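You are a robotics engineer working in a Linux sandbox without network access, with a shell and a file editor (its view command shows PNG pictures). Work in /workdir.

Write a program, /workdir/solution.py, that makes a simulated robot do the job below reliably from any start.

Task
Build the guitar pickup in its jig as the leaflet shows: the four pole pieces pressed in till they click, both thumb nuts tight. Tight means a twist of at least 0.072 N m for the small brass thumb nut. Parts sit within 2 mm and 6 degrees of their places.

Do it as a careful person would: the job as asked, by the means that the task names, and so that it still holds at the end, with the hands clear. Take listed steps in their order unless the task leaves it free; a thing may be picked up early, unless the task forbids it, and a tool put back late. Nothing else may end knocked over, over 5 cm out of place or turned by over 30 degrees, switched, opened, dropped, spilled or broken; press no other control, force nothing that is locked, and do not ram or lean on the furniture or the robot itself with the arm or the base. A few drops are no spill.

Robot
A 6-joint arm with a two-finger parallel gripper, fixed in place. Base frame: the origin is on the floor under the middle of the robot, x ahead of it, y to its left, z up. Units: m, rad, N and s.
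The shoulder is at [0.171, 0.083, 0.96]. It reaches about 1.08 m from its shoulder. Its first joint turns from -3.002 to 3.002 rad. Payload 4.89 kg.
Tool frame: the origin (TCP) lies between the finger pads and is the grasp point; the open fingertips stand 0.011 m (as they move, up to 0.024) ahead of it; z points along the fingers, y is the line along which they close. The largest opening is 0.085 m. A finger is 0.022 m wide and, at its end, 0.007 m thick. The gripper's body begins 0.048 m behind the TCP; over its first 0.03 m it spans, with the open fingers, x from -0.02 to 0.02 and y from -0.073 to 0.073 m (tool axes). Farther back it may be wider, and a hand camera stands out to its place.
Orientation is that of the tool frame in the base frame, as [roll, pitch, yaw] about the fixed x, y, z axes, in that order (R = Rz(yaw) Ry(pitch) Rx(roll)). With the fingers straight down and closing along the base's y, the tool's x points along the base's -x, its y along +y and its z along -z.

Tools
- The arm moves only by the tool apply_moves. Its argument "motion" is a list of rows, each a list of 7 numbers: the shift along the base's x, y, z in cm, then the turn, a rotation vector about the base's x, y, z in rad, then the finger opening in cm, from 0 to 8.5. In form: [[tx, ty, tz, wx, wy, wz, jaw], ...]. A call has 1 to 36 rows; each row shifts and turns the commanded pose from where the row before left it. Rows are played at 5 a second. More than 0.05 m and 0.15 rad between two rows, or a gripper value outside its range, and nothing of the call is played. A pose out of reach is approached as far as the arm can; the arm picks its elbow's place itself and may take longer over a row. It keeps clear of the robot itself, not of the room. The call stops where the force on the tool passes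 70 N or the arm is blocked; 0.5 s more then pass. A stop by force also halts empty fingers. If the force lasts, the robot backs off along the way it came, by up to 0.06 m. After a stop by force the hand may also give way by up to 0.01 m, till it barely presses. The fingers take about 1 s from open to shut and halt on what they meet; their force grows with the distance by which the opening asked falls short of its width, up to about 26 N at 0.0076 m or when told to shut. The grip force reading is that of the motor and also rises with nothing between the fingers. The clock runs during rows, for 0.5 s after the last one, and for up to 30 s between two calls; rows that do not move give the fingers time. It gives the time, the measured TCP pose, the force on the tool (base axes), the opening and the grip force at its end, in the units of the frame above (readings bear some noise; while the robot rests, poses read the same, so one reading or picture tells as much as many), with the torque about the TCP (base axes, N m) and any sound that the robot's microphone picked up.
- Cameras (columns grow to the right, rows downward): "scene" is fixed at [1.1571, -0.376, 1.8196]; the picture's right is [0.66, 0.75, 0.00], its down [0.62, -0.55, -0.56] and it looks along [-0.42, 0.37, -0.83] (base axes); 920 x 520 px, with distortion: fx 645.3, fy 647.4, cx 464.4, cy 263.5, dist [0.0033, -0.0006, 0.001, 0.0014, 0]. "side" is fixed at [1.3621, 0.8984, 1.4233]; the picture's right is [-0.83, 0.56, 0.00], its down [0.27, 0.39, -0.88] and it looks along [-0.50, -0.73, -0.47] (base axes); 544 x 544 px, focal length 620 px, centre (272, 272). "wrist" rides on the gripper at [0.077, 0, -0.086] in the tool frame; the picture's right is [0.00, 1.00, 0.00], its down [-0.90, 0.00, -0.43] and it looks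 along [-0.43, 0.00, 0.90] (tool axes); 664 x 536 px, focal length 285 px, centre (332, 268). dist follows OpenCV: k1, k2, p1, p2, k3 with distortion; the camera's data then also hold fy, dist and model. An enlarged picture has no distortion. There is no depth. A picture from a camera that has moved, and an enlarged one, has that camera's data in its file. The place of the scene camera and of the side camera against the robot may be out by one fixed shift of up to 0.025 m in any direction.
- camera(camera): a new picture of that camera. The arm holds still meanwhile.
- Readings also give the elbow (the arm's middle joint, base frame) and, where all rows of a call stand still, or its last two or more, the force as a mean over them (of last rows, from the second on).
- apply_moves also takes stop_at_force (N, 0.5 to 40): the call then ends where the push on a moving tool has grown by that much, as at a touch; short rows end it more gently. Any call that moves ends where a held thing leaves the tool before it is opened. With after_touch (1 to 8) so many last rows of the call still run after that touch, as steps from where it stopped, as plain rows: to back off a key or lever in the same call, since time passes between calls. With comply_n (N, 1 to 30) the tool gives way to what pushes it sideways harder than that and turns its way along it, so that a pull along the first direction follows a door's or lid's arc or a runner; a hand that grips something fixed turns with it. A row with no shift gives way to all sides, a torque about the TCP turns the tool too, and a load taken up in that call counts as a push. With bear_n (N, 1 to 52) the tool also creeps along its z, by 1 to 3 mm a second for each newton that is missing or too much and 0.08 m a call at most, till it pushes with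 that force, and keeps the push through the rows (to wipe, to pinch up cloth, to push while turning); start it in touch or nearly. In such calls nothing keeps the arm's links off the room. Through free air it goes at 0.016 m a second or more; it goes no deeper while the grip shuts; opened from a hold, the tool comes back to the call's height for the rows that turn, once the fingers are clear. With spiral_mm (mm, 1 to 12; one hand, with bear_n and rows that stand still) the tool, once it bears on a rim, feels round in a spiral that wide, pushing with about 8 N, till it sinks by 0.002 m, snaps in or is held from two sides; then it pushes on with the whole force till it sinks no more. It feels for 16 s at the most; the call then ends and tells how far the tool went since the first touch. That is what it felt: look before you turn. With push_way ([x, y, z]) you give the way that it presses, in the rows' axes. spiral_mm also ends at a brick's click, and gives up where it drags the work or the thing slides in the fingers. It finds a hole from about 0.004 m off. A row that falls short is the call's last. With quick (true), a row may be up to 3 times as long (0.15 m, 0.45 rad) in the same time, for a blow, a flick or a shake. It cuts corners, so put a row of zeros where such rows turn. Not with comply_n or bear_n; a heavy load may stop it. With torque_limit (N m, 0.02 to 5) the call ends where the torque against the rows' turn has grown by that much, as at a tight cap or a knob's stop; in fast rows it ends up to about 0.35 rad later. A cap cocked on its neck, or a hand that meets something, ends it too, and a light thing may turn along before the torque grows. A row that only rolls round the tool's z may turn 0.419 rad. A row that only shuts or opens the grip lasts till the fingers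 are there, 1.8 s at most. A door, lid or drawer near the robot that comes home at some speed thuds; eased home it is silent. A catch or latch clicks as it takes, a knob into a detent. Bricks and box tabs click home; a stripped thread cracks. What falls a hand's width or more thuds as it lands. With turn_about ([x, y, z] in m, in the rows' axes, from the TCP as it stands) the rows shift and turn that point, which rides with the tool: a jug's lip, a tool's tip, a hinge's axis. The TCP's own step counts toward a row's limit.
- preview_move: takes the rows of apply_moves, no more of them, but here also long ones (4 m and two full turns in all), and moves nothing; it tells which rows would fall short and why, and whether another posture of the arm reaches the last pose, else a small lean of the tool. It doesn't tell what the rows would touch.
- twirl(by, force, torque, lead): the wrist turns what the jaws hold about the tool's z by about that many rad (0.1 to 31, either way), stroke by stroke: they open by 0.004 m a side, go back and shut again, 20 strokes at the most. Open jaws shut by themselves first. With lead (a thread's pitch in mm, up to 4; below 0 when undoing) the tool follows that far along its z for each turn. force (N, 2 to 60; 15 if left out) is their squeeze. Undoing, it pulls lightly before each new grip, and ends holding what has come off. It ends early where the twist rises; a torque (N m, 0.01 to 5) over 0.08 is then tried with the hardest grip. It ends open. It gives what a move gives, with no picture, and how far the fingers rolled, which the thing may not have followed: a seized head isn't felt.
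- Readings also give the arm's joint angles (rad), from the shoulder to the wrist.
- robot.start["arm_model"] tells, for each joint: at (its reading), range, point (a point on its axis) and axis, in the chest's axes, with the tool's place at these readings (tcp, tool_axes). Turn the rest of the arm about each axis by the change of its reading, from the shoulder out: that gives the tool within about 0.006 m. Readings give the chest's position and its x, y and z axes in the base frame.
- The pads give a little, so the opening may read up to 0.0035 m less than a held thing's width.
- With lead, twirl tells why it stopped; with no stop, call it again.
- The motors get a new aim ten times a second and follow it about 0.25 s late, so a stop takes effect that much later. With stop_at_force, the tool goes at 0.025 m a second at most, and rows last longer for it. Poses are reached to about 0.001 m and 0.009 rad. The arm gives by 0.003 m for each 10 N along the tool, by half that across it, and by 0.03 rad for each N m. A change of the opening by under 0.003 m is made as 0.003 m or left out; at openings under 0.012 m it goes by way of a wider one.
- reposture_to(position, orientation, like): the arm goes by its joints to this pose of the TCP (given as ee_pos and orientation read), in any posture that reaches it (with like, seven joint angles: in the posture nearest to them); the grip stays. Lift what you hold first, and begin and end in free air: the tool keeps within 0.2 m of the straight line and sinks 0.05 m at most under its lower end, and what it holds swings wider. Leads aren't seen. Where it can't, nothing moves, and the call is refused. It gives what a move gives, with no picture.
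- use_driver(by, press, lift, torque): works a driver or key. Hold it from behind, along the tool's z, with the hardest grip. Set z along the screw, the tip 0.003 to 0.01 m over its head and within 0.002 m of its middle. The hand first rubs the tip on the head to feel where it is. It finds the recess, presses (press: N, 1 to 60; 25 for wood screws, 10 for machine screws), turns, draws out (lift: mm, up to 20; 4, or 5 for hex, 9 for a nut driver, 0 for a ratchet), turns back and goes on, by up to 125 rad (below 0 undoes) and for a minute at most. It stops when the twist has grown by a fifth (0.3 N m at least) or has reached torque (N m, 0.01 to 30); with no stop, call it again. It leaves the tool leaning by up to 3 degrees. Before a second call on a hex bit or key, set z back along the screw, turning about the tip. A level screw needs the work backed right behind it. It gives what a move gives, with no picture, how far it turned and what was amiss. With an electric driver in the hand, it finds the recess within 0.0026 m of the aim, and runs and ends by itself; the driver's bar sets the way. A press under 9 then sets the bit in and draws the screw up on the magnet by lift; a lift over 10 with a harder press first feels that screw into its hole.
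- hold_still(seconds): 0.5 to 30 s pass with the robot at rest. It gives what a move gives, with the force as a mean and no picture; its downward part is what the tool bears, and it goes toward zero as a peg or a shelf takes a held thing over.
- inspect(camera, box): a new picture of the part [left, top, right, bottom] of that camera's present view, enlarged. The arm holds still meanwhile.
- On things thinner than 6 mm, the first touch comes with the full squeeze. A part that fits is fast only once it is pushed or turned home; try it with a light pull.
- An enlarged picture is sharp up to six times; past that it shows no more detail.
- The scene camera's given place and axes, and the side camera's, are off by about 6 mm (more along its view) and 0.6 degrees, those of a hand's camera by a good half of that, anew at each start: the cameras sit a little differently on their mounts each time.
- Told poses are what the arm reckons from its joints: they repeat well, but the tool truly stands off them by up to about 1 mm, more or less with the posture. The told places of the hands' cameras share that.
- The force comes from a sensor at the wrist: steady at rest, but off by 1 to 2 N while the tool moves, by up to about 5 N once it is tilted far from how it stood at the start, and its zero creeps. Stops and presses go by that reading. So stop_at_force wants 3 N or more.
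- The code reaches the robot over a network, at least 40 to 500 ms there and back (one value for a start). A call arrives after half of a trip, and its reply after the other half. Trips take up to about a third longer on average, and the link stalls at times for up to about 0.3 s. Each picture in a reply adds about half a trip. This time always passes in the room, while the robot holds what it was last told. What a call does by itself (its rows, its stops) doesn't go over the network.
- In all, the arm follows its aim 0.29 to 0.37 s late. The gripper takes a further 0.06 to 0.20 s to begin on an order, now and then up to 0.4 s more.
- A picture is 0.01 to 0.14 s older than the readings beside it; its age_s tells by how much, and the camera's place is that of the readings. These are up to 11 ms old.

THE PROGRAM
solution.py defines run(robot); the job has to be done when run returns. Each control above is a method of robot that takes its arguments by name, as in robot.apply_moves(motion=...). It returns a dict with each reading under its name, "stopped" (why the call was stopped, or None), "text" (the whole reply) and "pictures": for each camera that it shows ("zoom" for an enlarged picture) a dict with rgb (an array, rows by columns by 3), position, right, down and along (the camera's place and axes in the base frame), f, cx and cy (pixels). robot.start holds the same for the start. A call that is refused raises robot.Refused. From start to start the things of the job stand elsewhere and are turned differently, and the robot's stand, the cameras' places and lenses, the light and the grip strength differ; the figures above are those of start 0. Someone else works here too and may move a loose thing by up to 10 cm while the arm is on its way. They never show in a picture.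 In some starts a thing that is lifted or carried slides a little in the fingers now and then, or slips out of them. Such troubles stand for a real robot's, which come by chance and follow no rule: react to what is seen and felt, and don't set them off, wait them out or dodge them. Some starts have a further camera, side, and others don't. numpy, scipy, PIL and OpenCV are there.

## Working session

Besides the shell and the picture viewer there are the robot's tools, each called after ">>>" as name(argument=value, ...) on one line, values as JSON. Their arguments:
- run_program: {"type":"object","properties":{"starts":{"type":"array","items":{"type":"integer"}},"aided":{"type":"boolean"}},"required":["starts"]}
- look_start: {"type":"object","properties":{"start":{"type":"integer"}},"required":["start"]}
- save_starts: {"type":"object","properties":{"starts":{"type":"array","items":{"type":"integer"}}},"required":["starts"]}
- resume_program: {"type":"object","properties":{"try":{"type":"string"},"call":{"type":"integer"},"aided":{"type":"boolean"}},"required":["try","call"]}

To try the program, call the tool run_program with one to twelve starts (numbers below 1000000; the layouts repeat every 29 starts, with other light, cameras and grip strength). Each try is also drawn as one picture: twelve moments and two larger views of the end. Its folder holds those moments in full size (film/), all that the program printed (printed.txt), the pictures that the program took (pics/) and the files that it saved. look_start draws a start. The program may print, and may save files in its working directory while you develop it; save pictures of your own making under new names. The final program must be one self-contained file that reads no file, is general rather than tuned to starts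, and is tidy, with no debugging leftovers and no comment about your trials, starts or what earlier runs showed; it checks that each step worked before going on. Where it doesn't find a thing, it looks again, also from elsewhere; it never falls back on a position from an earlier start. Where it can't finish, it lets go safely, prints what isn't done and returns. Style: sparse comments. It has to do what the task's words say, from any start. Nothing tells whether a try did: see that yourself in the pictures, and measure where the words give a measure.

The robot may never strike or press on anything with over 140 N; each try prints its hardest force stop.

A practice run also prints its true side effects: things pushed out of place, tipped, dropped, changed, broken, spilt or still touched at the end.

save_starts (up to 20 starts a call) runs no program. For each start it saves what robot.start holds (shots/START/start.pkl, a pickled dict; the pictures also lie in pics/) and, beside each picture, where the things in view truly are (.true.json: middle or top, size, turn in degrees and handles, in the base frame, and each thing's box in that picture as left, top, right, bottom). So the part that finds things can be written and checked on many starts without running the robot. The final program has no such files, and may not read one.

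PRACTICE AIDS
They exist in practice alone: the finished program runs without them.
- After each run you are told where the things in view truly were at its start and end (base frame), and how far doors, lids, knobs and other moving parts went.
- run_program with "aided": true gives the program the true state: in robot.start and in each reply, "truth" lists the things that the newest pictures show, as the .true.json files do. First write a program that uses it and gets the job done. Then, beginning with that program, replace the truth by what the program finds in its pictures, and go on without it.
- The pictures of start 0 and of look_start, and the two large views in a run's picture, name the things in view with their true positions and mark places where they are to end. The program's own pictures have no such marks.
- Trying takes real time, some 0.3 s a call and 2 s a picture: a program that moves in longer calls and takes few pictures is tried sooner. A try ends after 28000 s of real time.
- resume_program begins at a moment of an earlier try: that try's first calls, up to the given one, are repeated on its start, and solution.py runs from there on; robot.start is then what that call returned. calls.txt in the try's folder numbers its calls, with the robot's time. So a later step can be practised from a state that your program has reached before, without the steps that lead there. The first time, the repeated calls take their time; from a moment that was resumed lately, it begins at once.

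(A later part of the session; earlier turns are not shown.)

```bash
cd /workdir && cat src/a_geom.py src/b_model.py src/c_view.py
```

```text
"""Builds a guitar pickup in its jig. Lengths are in mm, poses are 4x4 matrices in the base frame."""
import collections
import functools
import itertools
import math

import cv2
import numpy as np
from scipy import ndimage
from scipy.optimize import least_squares
from scipy.spatial import cKDTree
from scipy.spatial.transform import Rotation

UP = np.array([0., 0., 1.])


# ---------------------------------------------------------------- geometry

def pose(at=(0, 0, 0), turn=(0, 0, 0)):
    T = np.eye(4)
    T[:3, :3] = Rotation.from_rotvec(turn).as_matrix()
    T[:3, 3] = at
    return T


def inv(T):
    out = np.eye(4)
    out[:3, :3] = T[:3, :3].T
    out[:3, 3] = -T[:3, :3].T @ T[:3, 3]
    return out


def carry(T, points):
    return np.asarray(points, float) @ T[:3, :3].T + T[:3, 3]


def shifted(T, by):
    return pose(by) @ T


def turned(T, turn, about=None):
    about = T[:3, 3] if about is None else np.asarray(about, float)
    return pose(about, turn) @ pose(-about) @ T


def rotvec(T):
    return Rotation.from_matrix(T[:3, :3]).as_rotvec()


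def difference(A, B):
    """Shift and turn, in base axes, that lead from B to A."""
    return np.r_[A[:3, 3] - B[:3, 3], rotvec(A @ inv(B))]


def norm(v):
    return float(np.linalg.norm(v))


def unit(v):
    return v / (np.linalg.norm(v, axis=-1, keepdims=True) + 1e-12)


def yaw_of(T):
    return math.atan2(T[1, 0], T[0, 0])


def tilt_of(T):
    return math.acos(np.clip(T[2, 2], -1, 1))


def wrap(angle, period=2 * math.pi):
    return (angle + period / 2) % period - period / 2


def turn_between(a, b):
    axis = np.cross(a, b)
    return unit(axis) * math.atan2(norm(axis), np.dot(a, b))


def rounded(length, width, radius=0., x=0., y=0.):
    corners = []
    for k, (sx, sy) in enumerate(((1, 1), (-1, 1), (-1, -1), (1, -1))):
        a = (k + np.linspace(0, 1, 7 if radius else 1)) * math.pi / 2
        corners.append(np.c_[x + sx * (length / 2 - radius) + radius * np.cos(a),
                             y + sy * (width / 2 - radius) + radius * np.sin(a)])
    return np.vstack(corners)


def circle(diameter, x=0.):
    return rounded(diameter, diameter, diameter / 2, x)


def trace(outline, step):
    """Evenly spread points of a closed outline, with their tangents."""
    ring = np.vstack([outline, outline[:1]])
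    run = np.r_[0, np.cumsum(np.linalg.norm(np.diff(ring, axis=0), axis=1))]
    count = max(20, round(run[-1] / step))
    at = (np.arange(count) + .5) * run[-1] / count
    here, ahead, behind = (np.c_[np.interp((at + d) % run[-1], run, ring[:, 0]),
                                 np.interp((at + d) % run[-1], run, ring[:, 1])] for d in (0, .3, -.3))
    return here, unit(ahead - behind)


class Shape:
    """A solid of upright prisms (outline, foot, top), holes (outline, foot, top) and rods (x, diameter, foot, top)."""
    CELL = .25

    def __init__(self, prisms, holes=(), rods=(), step=2.):
        self.rods = rods
        solids = list(prisms) + [(circle(d, x), z0, z1) for x, d, z0, z1 in rods]
        corners = np.vstack([o for o, _, _ in solids])
        self.lo = np.r_[corners.min(0), min(s[1] for s in solids)]
        self.hi = np.r_[corners.max(0), max(s[2] for s in solids)]
        self.middle = (self.lo + self.hi) / 2
        self.radius = norm(self.hi - self.lo) / 2
        size = np.ceil((self.hi - self.lo)[:2] / self.CELL).astype(int) + 9
        self.foot, self.top = np.full(size, np.inf), np.full(size, -np.inf)
        for outline, z0, z1 in solids:
            inner = self._cells(outline)
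            self.foot[inner] = np.minimum(self.foot[inner], z0)
            self.top[inner] = np.maximum(self.top[inner], z1)
        for outline, z0, _ in holes:
            self.top[self._cells(outline)] = z0
        self.core = ndimage.minimum_filter(self.top, 3)
        edges = []
        for outline, z0, z1 in list(prisms) + [(o[::-1], z0, z1) for o, z0, z1 in holes]:
            p, t = trace(outline, step)
            flat = np.zeros(len(p))
            for z, face in ((z1, 1), (z0, -1)):
                edges.append(np.c_[p, flat + z, t, flat, t[:, 1], -t[:, 0], flat, flat + face])
        edges = np.vstack(edges)
        free = ~self.inside(edges[:, :3] + .8 * edges[:, 6:9] - .3 * edges[:, 9:] * UP)
        self.edges = edges[free]
        self.cloud = self._surface(solids)
        self.level = max(z1 for _, _, z1 in prisms)
        self.face = self.cloud[abs(self.core[self._index(self.cloud)] - self.level) + abs(self.cloud[:, 2] - self.level) < .01]

    def _cells(self, outline):
        mask = np.zeros(self.top.shape, np.uint8)
        corners = ((outline - self.lo[:2]) / self.CELL + 4)[:, ::-1]
        return cv2.fillPoly(mask, [np.round(corners * 16).astype(np.int32)], 1, shift=4) > 0

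    def _index(self, p):
        cell = np.round((p[..., :2] - self.lo[:2]) / self.CELL + 4).astype(int)
        return np.clip(cell[..., 0], 0, len(self.top) - 1), np.clip(cell[..., 1], 0, self.top.shape[1] - 1)

    def _surface(self, solids):
        walls = [np.c_[p, np.full(len(p), z)] for outline, z0, z1 in solids for p in [trace(outline, 2.)[0]]
                 for z in np.linspace(z0, z1, 2 + int((z1 - z0) / 4))]
        grid = np.stack(np.meshgrid(*(np.arange(self.lo[k] + 1.5, self.hi[k], 3.) for k in (0, 1))), -1).reshape(-1, 2)
        height = self.top[self._index(grid)]
        roof = np.c_[grid, height][height > self.foot[self._index(grid)]]
        return np.vstack(walls + [roof, self.edges[self.edges[:, 9] > 0, :3]])

    def inside(self, p):
        cell = self._index(p)
        return (p[..., 2] < self.core[cell] - .2) & (p[..., 2] > self.foot[cell] + .05)

    def hides(self, points, eye):
        """Which of the points this solid hides from the eye; all in its own frame."""
        way = unit(eye - points)
        with np.errstate(divide='ignore', invalid='ignore'):
            a, b = (self.lo - points) / way, (self.hi - points) / way
        near = np.fmax(np.fmin(a, b).max(1), .5)
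        far = np.fmax(a, b).min(1)
        hidden = far > near
        reach = near[hidden, None] + (far - near)[hidden, None] * np.linspace(.02, .98, 14)
        hidden[hidden] = self.inside(points[hidden, None] + reach[..., None] * way[hidden, None]).any(1)
        return hidden

    def contour(self, eye):
        """Points and tangents of the edges that show from the eye."""
        p, t, side, face = self.edges[:, :3], self.edges[:, 3:6], self.edges[:, 6:9], self.edges[:, 9]
        way = unit(eye - p)
        shows = ((way * side).sum(1) > .05) | (way[:, 2] * face > 0)
        points, tangents = [p[shows]], [t[shows]]
        for x, diameter, z0, z1 in self.rods:
            axis = np.array([[x, 0, z] for z in np.arange(z0 + 1.5, z1 - 1, 1.5)])
            across = unit(np.cross(UP, eye - axis[0])) * diameter / 2
            points += [axis + across, axis - across]
            tangents.append(np.tile(UP, (2 * len(axis), 1)))
        points, tangents = np.vstack(points), np.vstack(tangents)
        shows = ~self.hides(points, eye)
        return points[shows], tangents[shows]


# ---------------------------------------------------------------- the hand

def tip_reach(gap):
    """How far the fingertips stand ahead of the TCP."""
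    return math.sqrt(56. ** 2 - (gap / 2 - 6.8) ** 2) - 31.9


def hand_outline(gap):
    """Corner pairs of boxes, in the tool frame, that cover what the camera sees of the hand."""
    tip, inner = tip_reach(gap), gap / 2
    boxes = [((-11.7, inner - .3, tip - 38), (11.7, inner + 8, tip + 2)),
             ((-9, inner + 6, tip - 38), (9, inner + 16, tip - 9)),
             ((-18, inner + 1, tip - 52), (18, inner + 32, tip - 35)),
             ((-20, min(inner, 20), -75), (20, max(inner + 33, 61), tip - 50))]
    boxes += [((lo[0], -hi[1], lo[2]), (hi[0], -lo[1], hi[2])) for lo, hi in boxes]
    return boxes + [((-32, -38, -90), (32, 38, -52))]


def hand_steps(shut, wide):
    """The hand's underside while the fingers go from one opening to the other: x from and to, |y| from and to, z."""
    tip, inner, outer = tip_reach(shut), shut / 2, wide / 2
    return np.array([(-11, 11, inner, outer + 6.8, tip), (-11, 11, inner, outer + 12.3, tip - 5.3),
                     (-11, 11, inner, outer + 17, tip - 15), (-20, 20, -9, outer + 33, tip - 35),
                     (-38, 38, -9, max(outer + 33, 60), -46), (0, 105, -9, 45, -60)])


def hand_corners(tool, shut, wide):
    return carry(tool, [(x, side * y, z) for x0, x1, _, y, z in hand_steps(shut, wide) for x in (x0, x1) for side in (1, -1)])


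def headroom(tool, points, shut, wide, margin):
    """How far the hand can advance along its fingers before it comes to one of the points."""
    x, y, z = carry(inv(tool), points).T
    y, room = abs(y), 999.
    for x0, x1, y0, y1, bottom in hand_steps(shut, wide):
        under = (x > x0 - margin) & (x < x1 + margin) & (y > y0 - margin) & (y < y1 + margin)
        room = min(room, z[under].min(initial=999.) - bottom)
    return room


MOUNT = pose((76.9, 0, -85.4), (0, -.4442, 0)) @ pose(turn=(0, 0, math.pi / 2))
DOWN = pose(turn=(0, math.pi, 0))


def hand_pose(at, yaw=0., lean=(0, 0, 0)):
    """Fingers down; at yaw 0 the camera is on the robot's side."""
    return pose(at, lean) @ pose(turn=(0, 0, yaw)) @ DOWN


def yaw_and_lean(T):
    lean = turn_between(UP, -T[:3, 2])
    return yaw_of(pose(turn=-lean) @ T @ inv(DOWN)), lean


def between(A, B, share):
    return hand_pose(*(a + (b - a) * share for a, b in zip((A[:3, 3], *yaw_and_lean(A)), (B[:3, 3], *yaw_and_lean(B)))))


# ---------------------------------------------------------------- the things

NAMES = {'base': 'base plate', 'pole': 'pole piece', 'coil': 'coil', 'fibre': 'fibre plate', 'cover': 'cover',
         'ring': 'mounting ring', 'nut': 'thumb nut', 'rack': 'rack of pole pieces'}
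POLE_X, STUD_X, RACK_X = (-22.5, -7.5, 7.5, 22.5), (-50, 50), (-54, -18, 18, 54)


def bores(diameter, places, top):
    return [(circle(diameter, x), 0, top) for x in places]


def bracket(side):
    return side * np.array([(34.2, -23.9), (66.9, -23.9), (66.9, 23.9), (34.2, 23.9),
                            (34.2, 15.8), (58.8, 15.8), (58.8, -15.8), (34.2, -15.8)])


SHAPES = {
    'base': Shape([(rounded(116, 30, 3), 0, 4.9)], bores(6.5, POLE_X, 4.9), [(x, 4, 4.9, 30) for x in STUD_X]),
    'pole': Shape([(circle(4.4), 25.9, 26)], rods=[(0, 6, 0, 25.5)]),
    'coil': Shape([(rounded(68.6, 21.7, 10.85), 0, 11)], [(rounded(53, 7.8, 3.9), 0, 11)]),
    'fibre': Shape([(rounded(69, 22, 5.2), 0, 3)], bores(7.15, POLE_X, 3)),
    'cover': Shape([(rounded(79, 29.6, 5), 0, 21.5), (rounded(114, 16, 3), 0, 12)],
                   bores(7.35, POLE_X, 21.5) + bores(4.9, STUD_X, 12)),
    'ring': Shape([(rounded(124, 46, 6), 0, 5)], [(rounded(80.6, 31.3, 2), 0, 5)] + bores(5, STUD_X, 5)),
    'nut': Shape([(circle(14.5), 4.7, 13.8)], bores(4.6, [0], 13.8)),
    'stud': Shape([(circle(4), 7.9, 8)], rods=[(0, 4, 0, 7.9)]),
    'jig': Shape([(rounded(155.3, 55.7), 0, 7.8)] + [(bracket(side), 7.8, 12.4) for side in (1, -1)]),
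    'rack': Shape([(rounded(140, 24), 0, 11.8)]),
    'rest': Shape([(rounded(58, 44), 0, 2.8)] + [(rounded(7.8, 44, 0, x), 2.8, 9.9) for x in (-24, 24)]),
}

# Colour against the bench's wood, as logs of red to green, green to blue and brightness; then the spread of each.
COLOURS = {
    'base': ((-.08, -.25, -1.13), (.06, .1, .35)),
    'coil': ((.53, .52, -.8), (.15, .2, .55)),
    'fibre': ((.85, -.08, -1.), (.15, .12, .45)),
    'cover': ((-.05, -.02, .2), (.06, .07, .18)),
    'ring': ((.31, .11, -.69), (.08, .11, .3)),
    'nut': ((.15, .58, -.15), (.12, .2, .6)),
    'jig': ((.14, -.1, -.9), (.08, .1, .35)),
    'rack': ((.09, .14, -.18), (.05, .07, .2)),
    'rest': ((.07, .12, -.1), (.05, .07, .2)),
}
PLATES, ROUND, FIXTURES = ('base', 'fibre', 'ring'), ('pole', 'nut'), ('jig', 'rack', 'rest')

# Pairs of faces to grip: their turn in the part, distance apart, half length, foot and top.
Hold = collections.namedtuple('Hold', 'turn width half foot top')
HOLDS = {
    'base': [Hold(0, 30, 55, -.5, 4.9)],
    'pole': [Hold(turn, 6, 2, 17, 26) for turn in np.arange(6) * math.pi / 6],
    'coil': [Hold(0, 21.7, 23, 3, 11), Hold(math.pi / 2, 68.6, 2, 3, 11)],
    'fibre': [Hold(0, 22, 29, -.7, 3), Hold(math.pi / 2, 69, 6, -.7, 3)],
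    'cover': [Hold(0, 29.6, 34, 9, 21.5)],
    'ring': [Hold(0, 46, 56, -.7, 5)],
    'nut': [Hold(turn, 14.7, 2, 7, 13.8) for turn in np.arange(12) * math.pi / 12],
}

# Height of a part's place over the base plate's underside; how far above that it first meets what guides it;
# and how far above that it may be let go.
Seat = collections.namedtuple('Seat', 'height rim slack')
SEATS = {'base': Seat(0, 4.5, 1.8), 'pole': Seat(1, 4, 2.6), 'coil': Seat(5, 22, 4), 'fibre': Seat(16, 11, 3),
         'cover': Seat(5, 25, 1.8), 'ring': Seat(17, 13, 3), 'nut': Seat(22, 8, 6.2)}
JIG_FLOOR, POLE_IN_RACK = 8.1, 4.5


# ---------------------------------------------------------------- pictures

class View:
    """A picture of the hand camera, with the tool's pose and opening at that time."""
    BLURS = (1., 2., 4.)

    def __init__(self, picture, tool, gap, mount):
        self.rgb, self.tool, self.gap = picture['rgb'], tool, gap
        self.f, self.centre = picture['f'], np.array([picture['cx'], picture['cy']]) - .5
        self.fields = {}
        self.remount(mount)

    def remount(self, mount):
        self.camera = self.tool @ mount
        self.eye, self.to_camera = self.camera[:3, 3], inv(self.camera)
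        self.free = np.ones(self.rgb.shape[:2], np.uint8)
        for lo, hi in hand_outline(self.gap):
            corners = carry(self.tool, list(itertools.product(*zip(lo, hi))))
            cv2.fillConvexPoly(self.free, cv2.convexHull(self.project(corners).astype(np.int32)), 0)

    def project(self, points):
        q = carry(self.to_camera, points)
        return self.f * q[..., :2] / np.maximum(q[..., 2:], 1.) + self.centre

    def rays(self, pixels):
        q = (np.asarray(pixels, float) - self.centre) / self.f
        return np.concatenate([q, np.ones_like(q[..., :1])], -1) @ self.camera[:3, :3].T

    def on_level(self, pixels, z):
        rays = self.rays(pixels)
        return self.eye + rays * (z - self.eye[2]) / rays[..., 2:]

    def sees(self, points):
        u, v = np.moveaxis(np.round(self.project(points)).astype(int), -1, 0)
        h, w = self.free.shape
        return (u > 2) & (v > 2) & (u < w - 3) & (v < h - 3) & (self.free[v.clip(0, h - 1), u.clip(0, w - 1)] > 0)

    def sample(self, image, pixels):
        grid = np.asarray(pixels, np.float32)
        return cv2.remap(image, grid if grid.ndim == 3 else grid[None], None, cv2.INTER_LINEAR,
                         borderMode=cv2.BORDER_REPLICATE)

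    def tones(self):
        """Each pixel's colour against that of the bench's wood."""
        r, g, b = np.moveaxis(np.log(cv2.GaussianBlur(self.rgb, (0, 0), 1).astype(np.float32) + 8), -1, 0)
        tones = np.dstack([r - g, g - b, g])
        some = tones[::4, ::4][self.free[::4, ::4] > 0]
        wood = np.array([.2, .34, np.percentile(some[:, 2], 75)])
        for spread in (2, 1.5, 1, 1):
            weight = np.exp(-np.square((some - wood) / (.06, .12, .3) / spread).sum(1) / 2) + 1e-9
            wood = weight @ some / weight.sum()
        return tones - wood.astype(np.float32)

    def field(self, blur):
        if blur not in self.fields:
            self.fields[blur] = edge_field(self.rgb, blur)
        return self.fields[blur]

    def edges_near(self, pixels, normals, span):
        """Offset along each normal of the likeliest edge within span pixels, and its strength."""
        blur = min(self.BLURS, key=lambda b: abs(math.log(b * 5 / span)))
        steps = np.linspace(-1, 1, 13)
        field = self.sample(self.field(blur), pixels[:, None] + (steps * span)[:, None] * normals[:, None])
        nx, ny = normals[:, :1], normals[:, 1:]
        power = np.sqrt(np.maximum(field[..., 0] * (nx * nx - ny * ny) + field[..., 1] * 2 * nx * ny, 0))
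        before, here, after = power[:, :-2], power[:, 1:-1], power[:, 2:]
        clarity = here ** 2 / (here ** 2 + FAINT_EDGE ** 2) * ((here >= before) & (here > after))
        rows, best = np.arange(len(pixels)), (clarity * np.exp(-1.5 * steps[1:-1] ** 2)).argmax(1)
        before, here, after = before[rows, best], here[rows, best], after[rows, best]
        between = np.clip((after - before) / (2 * np.maximum(2 * here - before - after, 1e-9)), -.5, .5)
        return (best - 5 + between) * span / 6, clarity[rows, best]


FAINT_EDGE = .1


def edge_field(rgb, blur):
    """Colour gradient as a vector of doubled angle; its length is the squared step height."""
    level = cv2.GaussianBlur(np.log(rgb.astype(np.float32) + 25), (0, 0), blur)
    gx, gy = (cv2.Sobel(level, -1, k, 1 - k, scale=math.hypot(blur, 1) * 2.5 / 8) for k in (1, 0))
    return np.dstack([(gx * gx - gy * gy).sum(2), (2 * gx * gy).sum(2)])


def likeness(tones, kind):
    usual, spread = np.array(COLOURS[kind], np.float32)
    return np.exp(-np.square((tones - usual) / spread).sum(-1) / 4)


def in_sight(points, view, others):
    shows = view.sees(points)
    for other, at in others:
        back = inv(at)
        shows[shows] = ~other.hides(carry(back, points[shows]), carry(back, view.eye))
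    return shows


def visible_edges(shape, T, view, others=()):
    """The edges of a shape at T that the view can show, and the count of those that face it."""
    points, tangents = shape.contour(carry(inv(T), view.eye))
    shows = in_sight(carry(T, points), view, others)
    return points[shows], tangents[shows], len(points)


def measure_edges(T, view, points, tangents, span, slide=(0, 0)):
    """For each edge point: miss in mm, clarity, image normal, and how the miss changes with a shift of the point."""
    world = carry(T, points)
    pixels = view.project(world)
    along = unit(view.project(world + .1 * tangents @ T[:3, :3].T) - pixels)
    normals = np.c_[-along[:, 1], along[:, 0]]
    q = carry(view.to_camera, world)
    scale = view.f / np.maximum(q[:, 2], 1.)
    offset, clarity = view.edges_near(pixels + np.outer(scale, slide), normals, max(span * scale.mean(), 2.5))
    slope = np.c_[normals, -(normals * q[:, :2]).sum(1) / q[:, 2]] @ view.camera[:3, :3].T
    return offset / scale, clarity, normals, slope


# How far a fit may stray, along and about the base's axes.
FREE, LEVEL = np.array([20, 20, 20, .7, .7, .7]), np.array([20, 20, .1, .001, .001, .7])
STEADY, UPRIGHT = np.array([3, 3, .1, .004, .004, .05]), np.array([3, 3, .1, .002, .002, .002])
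COARSE, FINE = (4, 3, 2, 1.5, 1, 1), (2, 1.4, 1, .7, .5, .5)
Match = collections.namedtuple('Match', 'pose score scores')


def fit(shape, T, views, spans=FINE, leeway=FREE, others=(), axes=np.eye(3)):
    """Moves the shape from T onto the edges in the views. A view's score is the share of the edges that it bears out."""
    first, slides, scores = T, np.zeros((len(views), 2)), np.zeros(len(views))
    ranges = np.array([norm(T[:3, 3] - view.eye) for view in views])
    stiffness = np.diag(1 / np.square(np.r_[leeway, np.repeat(.1 + ranges / 1500, 2)]))
    stiffness[:6, :6] = np.kron(np.eye(2), axes) @ stiffness[:6, :6] @ np.kron(np.eye(2), axes.T)
    for k, span in enumerate(spans):
        if k % 3 == 0:
            seen = [visible_edges(shape, T, view, others) for view in views]
        H, g = stiffness, -stiffness @ np.r_[difference(T, first), slides.ravel()]
        for n, (view, (points, tangents, count)) in enumerate(zip(views, seen)):
            scores[n] = 0
            if len(points) < 8:
                continue
            miss, clarity, normals, slope = measure_edges(T, view, points, tangents, span, slides[n])
            pixel = ranges[n] / view.f
            width = max(span * .3, pixel * .8)
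            weight = clarity / (1 + (miss / width) ** 2) ** 2 / (2 * width) ** 2
            J = np.zeros((len(points), len(g)))
            J[:, :3], J[:, 3:6] = slope, np.cross(points @ T[:3, :3].T, slope)
            J[:, 6 + 2 * n:8 + 2 * n] = normals
            H, g = H + J.T @ (J * weight[:, None]), g + J.T @ (weight * miss)
            scores[n] = (clarity * np.exp(-(miss / max(.35, pixel)) ** 2)).sum() / max(len(points), count * .55)
        step = np.linalg.solve(H, g)
        T, slides = turned(shifted(T, step[:3]), step[3:6]), slides + step[6:].reshape(-1, 2)
    return Match(T, np.sort(scores)[-2:].mean(), scores)


def best(matches):
    return max(matches, key=lambda match: match.score)
```

```bash
cd /workdir && cat src/d_arm.py src/e_calib.py
```

```text
# ---------------------------------------------------------------- the arm

class Trouble(Exception):
    """A step did not work out, and may be tried again."""


class GiveUp(Exception):
    """The job can't be finished."""


class Arm:
    """Keeps track of the pose that the robot was told, since its moves are relative to that."""
    OPEN = 85.

    def __init__(self, robot):
        self.robot, self.mount, self.jaw, self.sounds = robot, MOUNT, self.OPEN, []
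        self.shoulder = 1000 * np.add(robot.start['chest position'], robot.start['arm_model']['point'][0])
        self.read(robot.start)
        self.resync()

    def spare_reach(self, T):
        wrist = T[:3, 3] - 242 * T[:3, 2] - self.shoulder
        azimuth = math.atan2(wrist[1], wrist[0]) - math.asin(min(127 / norm(wrist[:2]), 1))
        across = np.array([-math.sin(azimuth), math.cos(azimuth), 0])
        return 817 - norm(wrist - 127 * across - 100 * unit(np.cross(T[:3, 2], across)))

    def within_reach(self, T, spare=5., about=None):
        """The pose, leant outward as far as it takes to reach it."""
        axis = unit(np.cross(T[:3, 3] - self.shoulder, UP))
        for lean in np.arange(0, .7, .01):
            leant = turned(T, lean * axis, about)
            if self.spare_reach(leant) > spare:
                return leant
        raise Trouble('out of reach')

    def read(self, reply):
        self.reply = reply
        self.tool = pose(np.array(reply['ee_pos']) * 1000, Rotation.from_euler('xyz', reply['orientation']).as_rotvec())
        self.gap = reply['finger_gap'] * 1000
        self.force = np.array(reply['force'], float)
        self.sounds += [line for line in reply.get('text', '').splitlines() if line.startswith('heard')]

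    def resync(self):
        joints = self.reply['joint angles']
        self.aim, self.yaw, self.landings = self.tool, joints[0] - joints[-1], 0

    def rows(self, target, step=45.):
        (yaw0, lean0), (yaw1, lean1) = yaw_and_lean(self.aim), yaw_and_lean(target)
        yaw0, self.yaw = self.yaw + wrap(yaw0 - self.yaw), yaw1
        start, way = self.aim[:3, 3], target[:3, 3] - self.aim[:3, 3]
        count = max(1, math.ceil(norm(way) / step), math.ceil((abs(yaw1 - yaw0) + norm(lean1 - lean0)) / .14))
        rows = []
        for share in np.arange(1, count + 1) / count:
            T = hand_pose(start + way * share, yaw0 + (yaw1 - yaw0) * share, lean0 + (lean1 - lean0) * share)
            change, self.aim = difference(T, self.aim), T
            rows.append([*(change[:3] / 10), *change[3:], self.jaw / 10])
        return rows

    def still(self, count=1):
        return [[0., 0., 0., 0., 0., 0., self.jaw / 10]] * count

    def play(self, rows, **options):
        """Plays the rows; tells whether they ran to their end."""
        for k in range(0, len(rows), 36):
            self.read(self.robot.apply_moves(motion=[[float(v) for v in row] for row in rows[k:k + 36]], **options))
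            if self.reply['stopped'] or 'out of reach' in self.reply['text']:
                self.resync()
                return False
        return True

    def go(self, *targets, jaw=None, step=45.):
        """Moves through free air."""
        self.jaw = self.jaw if jaw is None else float(jaw)
        if not self.play([row for target in targets for row in self.rows(target, step)]):
            raise Trouble('the arm did not get through')
        self.landings += 1
        slip = difference(self.tool, self.aim) / min(self.landings + .5, 6)
        self.aim = turned(shifted(self.aim, slip[:3]), slip[3:])

    def settle(self, target, points, within):
        """The arm lands a little off; it lands anew until the points, given in the tool frame, stand right sideways."""
        self.go(target, step=6)
        for k in range(9):
            miss = carry(target, points) - carry(self.tool, points)
            if np.linalg.norm(miss[:, :2], axis=1).max() < within * (1 + k / 10):
                break
            aside = turned(shifted(target, (3 * math.cos(2.4 * k), 3 * math.sin(2.4 * k), 2)), (0, 0, .02 * (-1) ** k))
            self.go(aside, aside, target)

    def feel(self, target, force=4., step=2.):
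        """Moves slowly; tells whether the hand met something on the way."""
        way, before = unit(target[:3, 3] - self.aim[:3, 3]), self.force
        if not self.play(self.rows(target, step), stop_at_force=force):
            return True
        pressing = (before - self.force) @ way > 1.8
        if pressing and force < 6:
            self.play(self.rows(shifted(self.aim, way * (difference(self.tool, self.aim)[:3] @ way))))
        return pressing

    def set_jaw(self, jaw):
        self.jaw = float(min(jaw, self.OPEN))
        self.play(self.still())

    def heard(self, sound):
        return any(sound in line for line in self.sounds)

    def twirl(self, by, torque, lead):
        """Turns what stands between the jaws; tells whether it came up against the torque."""
        self.read(self.robot.twirl(by=by, force=15, torque=torque, lead=lead))
        self.resync()
        self.jaw = self.gap
        return 'torque asked' in (self.reply['stopped'] or '')

    def look(self, point, width):
        """An enlarged picture that is about so wide at the point."""
        q = carry(inv(self.tool @ self.mount), point)
        lens = self.robot.start['pictures']['wrist']
        size = np.array(lens['rgb'].shape[1::-1])
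        half = size / 2 * np.clip(width * lens['f'] / q[2] / size[0], 1 / 6, 1)
        middle = np.clip(lens['f'] * q[:2] / q[2] + (lens['cx'], lens['cy']), half, size - half)
        box = [round(float(v)) for v in np.r_[middle - half, middle + half]]
        picture = self.robot.inspect(camera='wrist', box=box)['pictures']['zoom']
        axes = Rotation.from_matrix(np.array([picture[k] for k in ('right', 'down', 'along')]).T)
        told = pose(np.array(picture['position']) * 1000, axes.as_rotvec()) @ inv(MOUNT)
        apart = difference(self.tool, told)
        return View(picture, turned(shifted(told, apart[:3] / 2), apart[3:] * .3), self.gap, self.mount)


# ---------------------------------------------------------------- where the camera really sits

def landmarks(views):
    """Pairs of sight lines, in camera axes, to marks that two of the views share."""
    finder, found, pairs = cv2.SIFT_create(1500, contrastThreshold=.012), [], []
    for view in views:
        grey = cv2.GaussianBlur(cv2.cvtColor(view.rgb, cv2.COLOR_RGB2GRAY), (0, 0), .7)
        marks, looks = finder.detectAndCompute(grey, view.free)
        if len(marks) > 10:
            pixels = np.array([mark.pt for mark in marks]) - .25
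            found.append((view, unit(np.c_[(pixels - view.centre) / view.f, np.ones(len(pixels))]), looks))
    for (a, rays_a, looks_a), (b, rays_b, looks_b) in itertools.combinations(found, 2):
        same = [m for m, rival in cv2.BFMatcher().knnMatch(looks_a, looks_b, k=2) if m.distance < .75 * rival.distance]
        if norm(a.eye - b.eye) > 40:
            pairs.append((a, rays_a[[m.queryIdx for m in same]], b, rays_b[[m.trainIdx for m in same]]))
    return pairs


def triangulate(pairs, mount):
    """The marks' places, and by how much (in mm at 250 mm) their sight lines pass each other."""
    points, misses = [], []
    for a, rays_a, b, rays_b in pairs:
        A, B = a.tool @ mount, b.tool @ mount
        rays_a, rays_b, baseline = rays_a @ A[:3, :3].T, rays_b @ B[:3, :3].T, B[:3, 3] - A[:3, 3]
        normal = np.cross(rays_a, rays_b)
        depth = (np.cross(baseline, rays_b) * normal).sum(1) / (np.square(normal).sum(1) + 1e-12)
        points.append(A[:3, 3] + rays_a * depth[:, None])
        misses.append(unit(normal) @ baseline / np.maximum(abs(depth), 100) * 250)
    return np.vstack(points), np.concatenate(misses)


def commonest_height(points, within):
    z = np.sort(points[:, 2])
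    level = z[(np.searchsorted(z, z + within) - np.searchsorted(z, z - within)).argmax()]
    return float(np.median(z[abs(z - level) < within]))


def calibrate(pairs):
    """The mount that makes the sight lines meet. Its shift along the tool stays unknown."""
    def mount_of(x):
        return turned(shifted(MOUNT, (x[0], x[1], 0)), x[2:] / 1000)

    def misfit(x, scale):
        misses = triangulate(pairs, mount_of(x))[1]
        return np.r_[misses / np.hypot(misses, 2 * scale), x / (4, 4, 12, 12, 12)]

    x = np.zeros(5)
    for scale in (3, 1, .4, .2):
        x = least_squares(misfit, x, args=(scale,)).x
    return mount_of(x)
```

```bash
cd /workdir && cat src/f_find.py src/g_scene.py src/h_grasp.py
```

```text
# ---------------------------------------------------------------- finding things

class Plan:
    """The views, laid over each other as seen from straight above."""
    CELL = 1.5

    def __init__(self, views, bench, lo, hi):
        self.views, self.bench = views, bench
        self.grid = np.stack(np.meshgrid(*(np.arange(lo[k], hi[k], self.CELL) for k in (0, 1))), -1)
        self.layers = {}

    def layer(self, height):
        """Edges and colours of a plane over the bench, with each view's share in them."""
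        height = round(height / 2) * 2
        if height not in self.layers:
            points = np.dstack([self.grid, np.full(self.grid.shape[:2], self.bench + height)])
            seen = np.array([ndimage.binary_erosion(view.sees(points), iterations=2) for view in self.views])
            shares = (seen / np.maximum(seen.sum(0), 1.3)).astype(np.float32)
            edges, tones = 0, []
            for view, share in zip(self.views, shares):
                pixels = view.project(points)
                field = edge_field(view.sample(cv2.GaussianBlur(view.rgb, (0, 0), .8), pixels), .8)
                edges = edges + field * (share / (np.linalg.norm(field, axis=-1) + .15 ** 2))[..., None]
                tones.append(view.sample(view.tones, pixels))
            self.layers[height] = edges, np.array(tones), shares
        return self.layers[height]

    def stencil(self, points, weights, yaw, half):
        image = np.zeros((2 * half + 1,) * 2, np.float32)
        cells = np.round(carry(pose(turn=(0, 0, yaw)), points)[:, :2] / self.CELL).astype(int) + half
        np.add.at(image, (cells[:, 1], cells[:, 0]), weights)
        return cv2.GaussianBlur(image, (0, 0), .7)

    def cells(self, points):
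        cells = np.round((np.asarray(points)[..., :2] - self.grid[0, 0]) / self.CELL).astype(int)
        return cells[..., 1].clip(0, len(self.grid) - 1), cells[..., 0].clip(0, self.grid.shape[1] - 1)

    def distance_from(self, points):
        empty = np.ones(self.grid.shape[:2], bool)
        empty[self.cells(points)] = False
        return ndimage.distance_transform_edt(empty) * self.CELL

    def bare(self):
        """Where nothing but the bench's wood shows."""
        edges, tones, shares = self.layer(0)
        wood = ((abs(tones - (0, 0, -.1)) < (.13, .22, .5)).all(-1) * shares).sum(0)
        busy = cv2.GaussianBlur(np.linalg.norm(edges, axis=-1), (0, 0), 6)
        return (cv2.GaussianBlur(wood, (0, 0), 5) > .55) & (busy < .22)

    def guesses(self, kind, count, taken):
        """The likeliest places and yaws of a thing, from its edges and its colour, beside the points that are taken."""
        shape = SHAPES[kind]
        raised = 6 if kind in PLATES else 0
        rims = shape.edges[shape.edges[:, 9] > 0]
        outside = rims[:, :3] + 4 * rims[:, 6:9]
        outside = outside[shape.top[shape._index(outside)] < 0]
        _, tones, shares = self.layer(shape.level + raised)
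        clear = (self.distance_from(taken) > 3).astype(np.float32)
        colour = (likeness(tones, kind) * shares).sum(0) * (1 if raised else clear)
        half = int(shape.radius / self.CELL) + 6
        scores, yaws = np.full(colour.shape, -1.), np.zeros(colour.shape)
        for yaw in np.linspace(0, math.pi, 1 if kind == 'nut' else int(shape.radius * .8), endpoint=False):
            score = cv2.filter2D(colour, -1, self.stencil(shape.face, 1 / len(shape.face), yaw, half)
                                 - self.stencil(outside, .7 / len(outside), yaw, half)) * (1 if raised else .4)
            for height in np.unique(rims[:, 2]):
                rim = rims[rims[:, 2] == height]
                angle = 2 * (np.arctan2(rim[:, 7], rim[:, 6]) + yaw)
                for field, weights in zip(cv2.split(self.layer(height + raised)[0]), (np.cos(angle), np.sin(angle))):
                    score += cv2.filter2D(field * clear, -1, self.stencil(rim[:, :3], weights / len(rims), yaw, half))
            if not raised:
                score /= np.maximum(cv2.filter2D(clear, -1, self.stencil(rims[:, :3], 1 / len(rims), yaw, half)), .5) ** .7
            yaws[score > scores] = yaw
            scores = np.maximum(scores, score)
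        for _ in range(count):
            cell = np.unravel_index(scores.argmax(), scores.shape)
            yield pose((*self.grid[cell], self.bench + raised), (0, 0, yaws[cell]))
            scores[np.linalg.norm(self.grid - self.grid[cell], axis=-1) < max(12, shape.radius / 3)] = -1


def lowest(shape, T):
    return carry(T, shape.cloud)[:, 2].min()


def views_of(shape, T, views):
    """The views that show most of a shape, the steepest first."""
    points = carry(T, shape.face)
    shares = [view.sees(points).mean() for view in views]
    rank = [share + unit(view.eye - T[:3, 3])[2] for view, share in zip(views, shares)]
    return [views[k] for k in np.argsort(rank)[::-1] if shares[k] > .4][:4]


def colour_score(kind, T, views, others):
    points, scores = carry(T, SHAPES[kind].face), [0]
    for view in views:
        shows = in_sight(points, view, others)
        alike = likeness(view.sample(view.tones, view.project(points))[0], kind)
        scores.append(alike[shows].sum() / max(shows.sum(), len(points) / 2))
    return max(scores)


def fit_level(shape, T, views, bench, others=()):
    return fit(shape, pose((*T[:2, 3], bench), (0, 0, yaw_of(T))), views, COARSE + FINE, LEVEL, others)


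def fit_leaning(shape, T, views, bench, others=()):
    """Tries the ways in which a shape may lean on something, about where it shows at T."""
    middle, eye = carry(T, (0, 0, shape.level)), views[0].eye
    tries = []
    for roll, pitch in itertools.product((0, .2, -.2, .45, -.45, .7, -.7), (0, .2, -.2, .42, -.42)):
        R = pose(turn=(0, 0, yaw_of(T))) @ pose(turn=(0, pitch, 0)) @ pose(turn=(roll, 0, 0)) @ pose((0, 0, -shape.level))
        z = bench + max(-lowest(shape, R), shape.level + 8)
        at = eye + (middle - eye) * (z - eye[2]) / (middle[2] - eye[2])
        tries.append(fit(shape, shifted(R, at), views[:1], (6, 4, 3, 2, 1.5, 1), FREE * (1, 1, .3, .3, .3, 1), others))
    tries.sort(key=lambda match: -match.score)
    return best(fit(shape, match.pose, views, COARSE + FINE, FREE, others) for match in tries[:5])


def identify(kind, guess, views, bench, others=()):
    """The best pose of a thing near a guess, or None where the pictures don't bear it out."""
    shape = SHAPES[kind]
    views = views_of(shape, guess, views)
    others = [(s, T) for s, T in others if norm(T[:3, 3] - guess[:3, 3]) < s.radius + shape.radius + 25]
    if not views:
        return None
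    match = fit_level(shape, guess, views, bench, others)
    may_lean = kind in PLATES or kind in ('coil', 'cover') and match.score < .6
    if may_lean and colour_score(kind, guess, views, ()) > .2:
        leaning = best([fit_leaning(shape, guess, views, bench), fit(shape, guess, views, COARSE + FINE)])
        if tilt_of(leaning.pose) < .05 and leaning.pose[2, 3] < bench + 1.5:
            match = fit_level(shape, leaning.pose, views, bench, others)
        elif leaning.score > match.score and -2 < lowest(shape, leaning.pose) - bench < 42:
            match = leaning
    colour = colour_score(kind, match.pose, views, others)
    convincing = match.score > (.4 if kind in FIXTURES else .45) and match.score + colour > (1.1 if kind != 'jig' else .85)
    return match if convincing or match.score > .66 and colour > .05 else None


# ---------------------------------------------------------------- what is on the bench

class Thing:
    def __init__(self, kind, at):
        self.kind, self.shape, self.pose = kind, SHAPES[kind], at
        self.loose = kind not in FIXTURES

    @property
    def cloud(self):
        return carry(self.pose, self.shape.cloud)

    @property
    def middle(self):
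        return carry(self.pose, self.shape.middle)

    def lies_under(self, other):
        """Whether the other thing reaches over this one."""
        points = carry(inv(self.pose), other.cloud)
        top = self.shape.core[self.shape._index(points)]
        over = np.isfinite(top)
        return over.sum() > 2 and np.median(points[over, 2] - top[over]) > -1


class Scene:
    COUNTS = {'jig': 1, 'rack': 1, 'base': 1, 'fibre': 1, 'ring': 1, 'cover': 1, 'coil': 1, 'nut': 2, 'rest': 3}

    def __init__(self):
        self.things, self.bench, self.plan = [], None, None
        self.clutter = self.bumps = np.empty((0, 3))

    def all(self, kind):
        return [thing for thing in self.things if thing.kind == kind]

    def solids(self, *without):
        return [(thing.shape, thing.pose) for thing in self.things if thing not in without]

    def points(self, *without):
        return np.vstack([thing.cloud for thing in self.things if thing not in without] + [np.empty((0, 3))])

    def obstacles(self, near, *without):
        points = np.vstack([self.points(*without), self.bumps, self.clutter])
        distance = np.linalg.norm(points[:, :2] - near[:2], axis=1)
        return points[distance < np.where(points[:, 2] > self.bench + 45, 180, 110)]

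    def search(self, plan, kinds):
        """Adds the things of these kinds that are still missing."""
        for kind in kinds:
            missing = self.COUNTS[kind] - len(self.all(kind))
            if missing <= 0:
                continue
            guesses = plan.guesses(kind, missing + (1 if kind in PLATES else 3), self.points())
            matches = [identify(kind, guess, plan.views, self.bench, self.solids()) for guess in guesses]
            for match in sorted(filter(None, matches), key=lambda match: -match.score):
                twin = any(norm(thing.pose[:3, 3] - match.pose[:3, 3]) < thing.shape.radius for thing in self.all(kind))
                if not twin and len(self.all(kind)) < self.COUNTS[kind]:
                    self.things.append(Thing(kind, match.pose))

    def note_clutter(self, marks, cell=6.):
        """Roofs over whatever else stands up from the bench, a little wider than its marks show it."""
        marks = marks[(abs(marks[:, 2] - self.bench - 160) < 130) & (abs(marks[:, :2]) < 1400).all(1)]
        marks = marks[cKDTree(self.points()[:, :2]).query(marks[:, :2])[0] > 20]
        marks = np.unique(np.round(marks / cell), axis=0) * cell
        marks = marks[cKDTree(marks).query_ball_point(marks, 25, return_length=True) >= 4]
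        if len(marks):
            corner = marks[:, :2].min(0) - 15 * cell
            cells = np.round((marks[:, :2] - corner) / cell).astype(int)
            roof = np.zeros(cells.max(0) + 16)
            np.maximum.at(roof, tuple(cells.T), marks[:, 2])
            roof = ndimage.grey_closing(roof, 13)
            distance, nearest = ndimage.distance_transform_edt(roof == 0, cell, return_indices=True)
            covered = distance <= 20
            self.clutter = np.c_[np.argwhere(covered) * cell + corner, roof[tuple(nearest)][covered] + 8]

    def raise_by(self, rise):
        self.bench += rise
        self.clutter = self.clutter + rise * UP
        for thing in self.things:
            thing.pose = shifted(thing.pose, rise * UP)

    def free_spots(self, half_length, room, near, *without):
        """Places and yaws where a thing can lie on the bare bench with room around it, the best first."""
        plan = self.plan
        space = np.minimum(plan.distance_from(np.vstack([self.points(*without), self.bumps])),
                           ndimage.distance_transform_edt(np.pad(plan.bare, 1))[1:-1, 1:-1] * plan.CELL + 10)
        places = plan.grid[::5, ::5].reshape(-1, 2)
        aloof = cKDTree(np.vstack([self.clutter, np.zeros(3)])[:, :2]).query(places)[0]
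        spots = []
        for yaw in np.arange(4) * math.pi / 4:
            along = np.outer(np.linspace(-half_length, half_length, 7), (math.cos(yaw), math.sin(yaw)))
            least = space[plan.cells(places[:, None] + along)].min(1)
            cost = (np.linalg.norm(places - near[:2], axis=1) + 8 * np.maximum(room + 10 - least, 0)
                    + 3 * np.maximum(140 - aloof, 0))
            spots += [(c, *place, yaw) for c, place in zip(cost[least > room], places[least > room])]
        return [pose((x, y, self.bench), (0, 0, yaw)) for _, x, y, yaw in sorted(spots)[:400]]


# ---------------------------------------------------------------- choosing a grip

Grip = collections.namedtuple('Grip', 'cost tool shut wide bite on_bench direct')


def in_fingers(part, tool):
    """The part's pose in the tool frame once the pads have centred it and, if it stands nearly so, squared it."""
    held = inv(tool) @ part.pose
    if part.kind in ROUND:
        held = held @ pose(turn=(0, 0, -yaw_of(inv(DOWN) @ held)))
    axis = held[:3, np.abs(held[1, :2]).argmax()]
    hold = HOLDS[part.kind][0]
    centre = carry(held, (0, 0, (hold.foot + hold.top) / 2))
    square = turn_between(axis, np.array([0, np.sign(axis[1]), 0]))
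    if norm(square) < .13:
        centre = centre - held[:3, 0] * centre[0] * held[0, 0]
        held = turned(held, square, centre)
    return shifted(held, (0, -centre[1], 0))


def placings(held, seat):
    """The two hand poses that put a held part in its place, the handier first."""
    return sorted((seat @ pose(turn=(0, 0, turn)) @ inv(held) for turn in (0, math.pi)),
                  key=lambda T: abs(yaw_and_lean(T)[0] - .3))


def can_place(arm, kind, held, seat, points):
    """The hand pose that puts a held part in its place, if there is room for the hand."""
    width = HOLDS[kind][0].width
    if abs(held[1, 1]) < .995:
        return None
    for tool in placings(held, seat):
        reached = arm.spare_reach(shifted(tool, UP * (SEATS[kind].rim + 5))) > 3
        slack = 0 if kind in ROUND else SEATS[kind].slack - 1
        if reached and tool[2, 2] < -.93 and headroom(tool, points, width, width + 6, .2) > -slack - .2:
            return tool
    return None


def hand_attitudes(part):
    """Ways to hold the hand over a part, from square to it to upright: hold, its frame, the hand's turn and a cost."""
    for hold, flip in itertools.product(HOLDS[part.kind], (0, math.pi)):
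        frame = part.pose @ pose(turn=(0, 0, hold.turn + flip))
        roll, pitch = math.atan2(frame[2, 1], frame[2, 2]), math.asin(frame[2, 0])
        rolls = {round(roll * share / .02) * .02 for share in (0, .25, .5, .75, 1)}
        pitches = {round(pitch * share / .04) * .04 for share in (0, .5, 1)}
        for r, p in itertools.product(rolls, pitches):
            lengthwise = hold.turn and part.kind not in ROUND
            yield hold, frame, frame @ pose(turn=(-r, 0, 0)) @ pose(turn=(0, p, 0)) @ DOWN, .7 * bool(lengthwise)


def grips(arm, scene, part, seat, without=()):
    """All ways to take a part from where it lies. A direct grip also serves to put it in its place."""
    points = scene.obstacles(part.middle, part, *without)
    at_seat = scene.obstacles(seat[:3, 3], part, *without) if seat is not None else None
    for hold, frame, attitude, extra in hand_attitudes(part):
        thickness = hold.top - max(hold.foot, 0)
        for offset in [0] if hold.half < 10 else np.arange(-(hold.half // 5), hold.half // 5 + 1) * 5:
            centre = carry(frame, (offset, 0, hold.top - thickness / 2))
            tool = shifted(attitude, centre - attitude[:3, 3]) @ pose((0, 0, -tip_reach(hold.width)))
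            tool = arm.within_reach(tool, about=centre)
            yaw, lean = yaw_and_lean(tool)
            if abs(yaw) > 2.3 or norm(lean) > .6:
                continue
            local = inv(tool) @ frame
            along = np.arange(max(-hold.half, offset - 10), min(hold.half, offset + 10) + .1)
            brims = [carry(local, np.c_[along, 0 * along + y, 0 * along + hold.top]) for y in (-hold.width / 2, hold.width / 2)]
            askew = math.acos(min(abs(local[1, 1]), 1))
            shut = hold.width * math.cos(askew) + thickness * math.sin(askew)
            wanted = np.vstack(brims)[:, 2].max() + hold.top - hold.foot - tip_reach(shut)
            for play, margin, risk in ((3.5, 2.5, 0), (2.8, 1.2, .5), (1.7, .6, 1.2)):
                wide = min(shut + 2 * play, Arm.OPEN)
                to_bench = (hand_corners(tool, shut, wide)[:, 2].min() - scene.bench) / -tool[2, 2]
                depth = min(wanted, to_bench - .2, headroom(tool, points, shut, wide, margin) - .5)
                bite = min(np.clip(tip_reach(shut) + depth - brim[:, 2], 0, thickness).sum() for brim in brims)
                bite /= min(21, 2 * hold.half + 1)
                if bite < 1.1:
                    continue
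                final = tool @ pose((0, 0, depth))
                direct = seat is not None and can_place(arm, part.kind, in_fingers(part, final), seat, at_seat) is not None
                near_clutter = headroom(final, scene.clutter, shut, wide, 30) < 0
                cost = (extra + risk + 3 * (1 - bite / thickness) + 2 * max(2.2 - bite, 0) + .035 * abs(offset) + 5 * askew
                        + 2 * abs(local[2, 0]) + .25 * abs(yaw) + 1.5 * near_clutter + 2.5 * (not direct))
                yield Grip(cost, final, shut, wide, bite, depth > to_bench - .9, direct)
                if depth > wanted - .3:
                    break


def best_grip(*arguments):
    return min(grips(*arguments), key=lambda grip: grip.cost, default=None)
```

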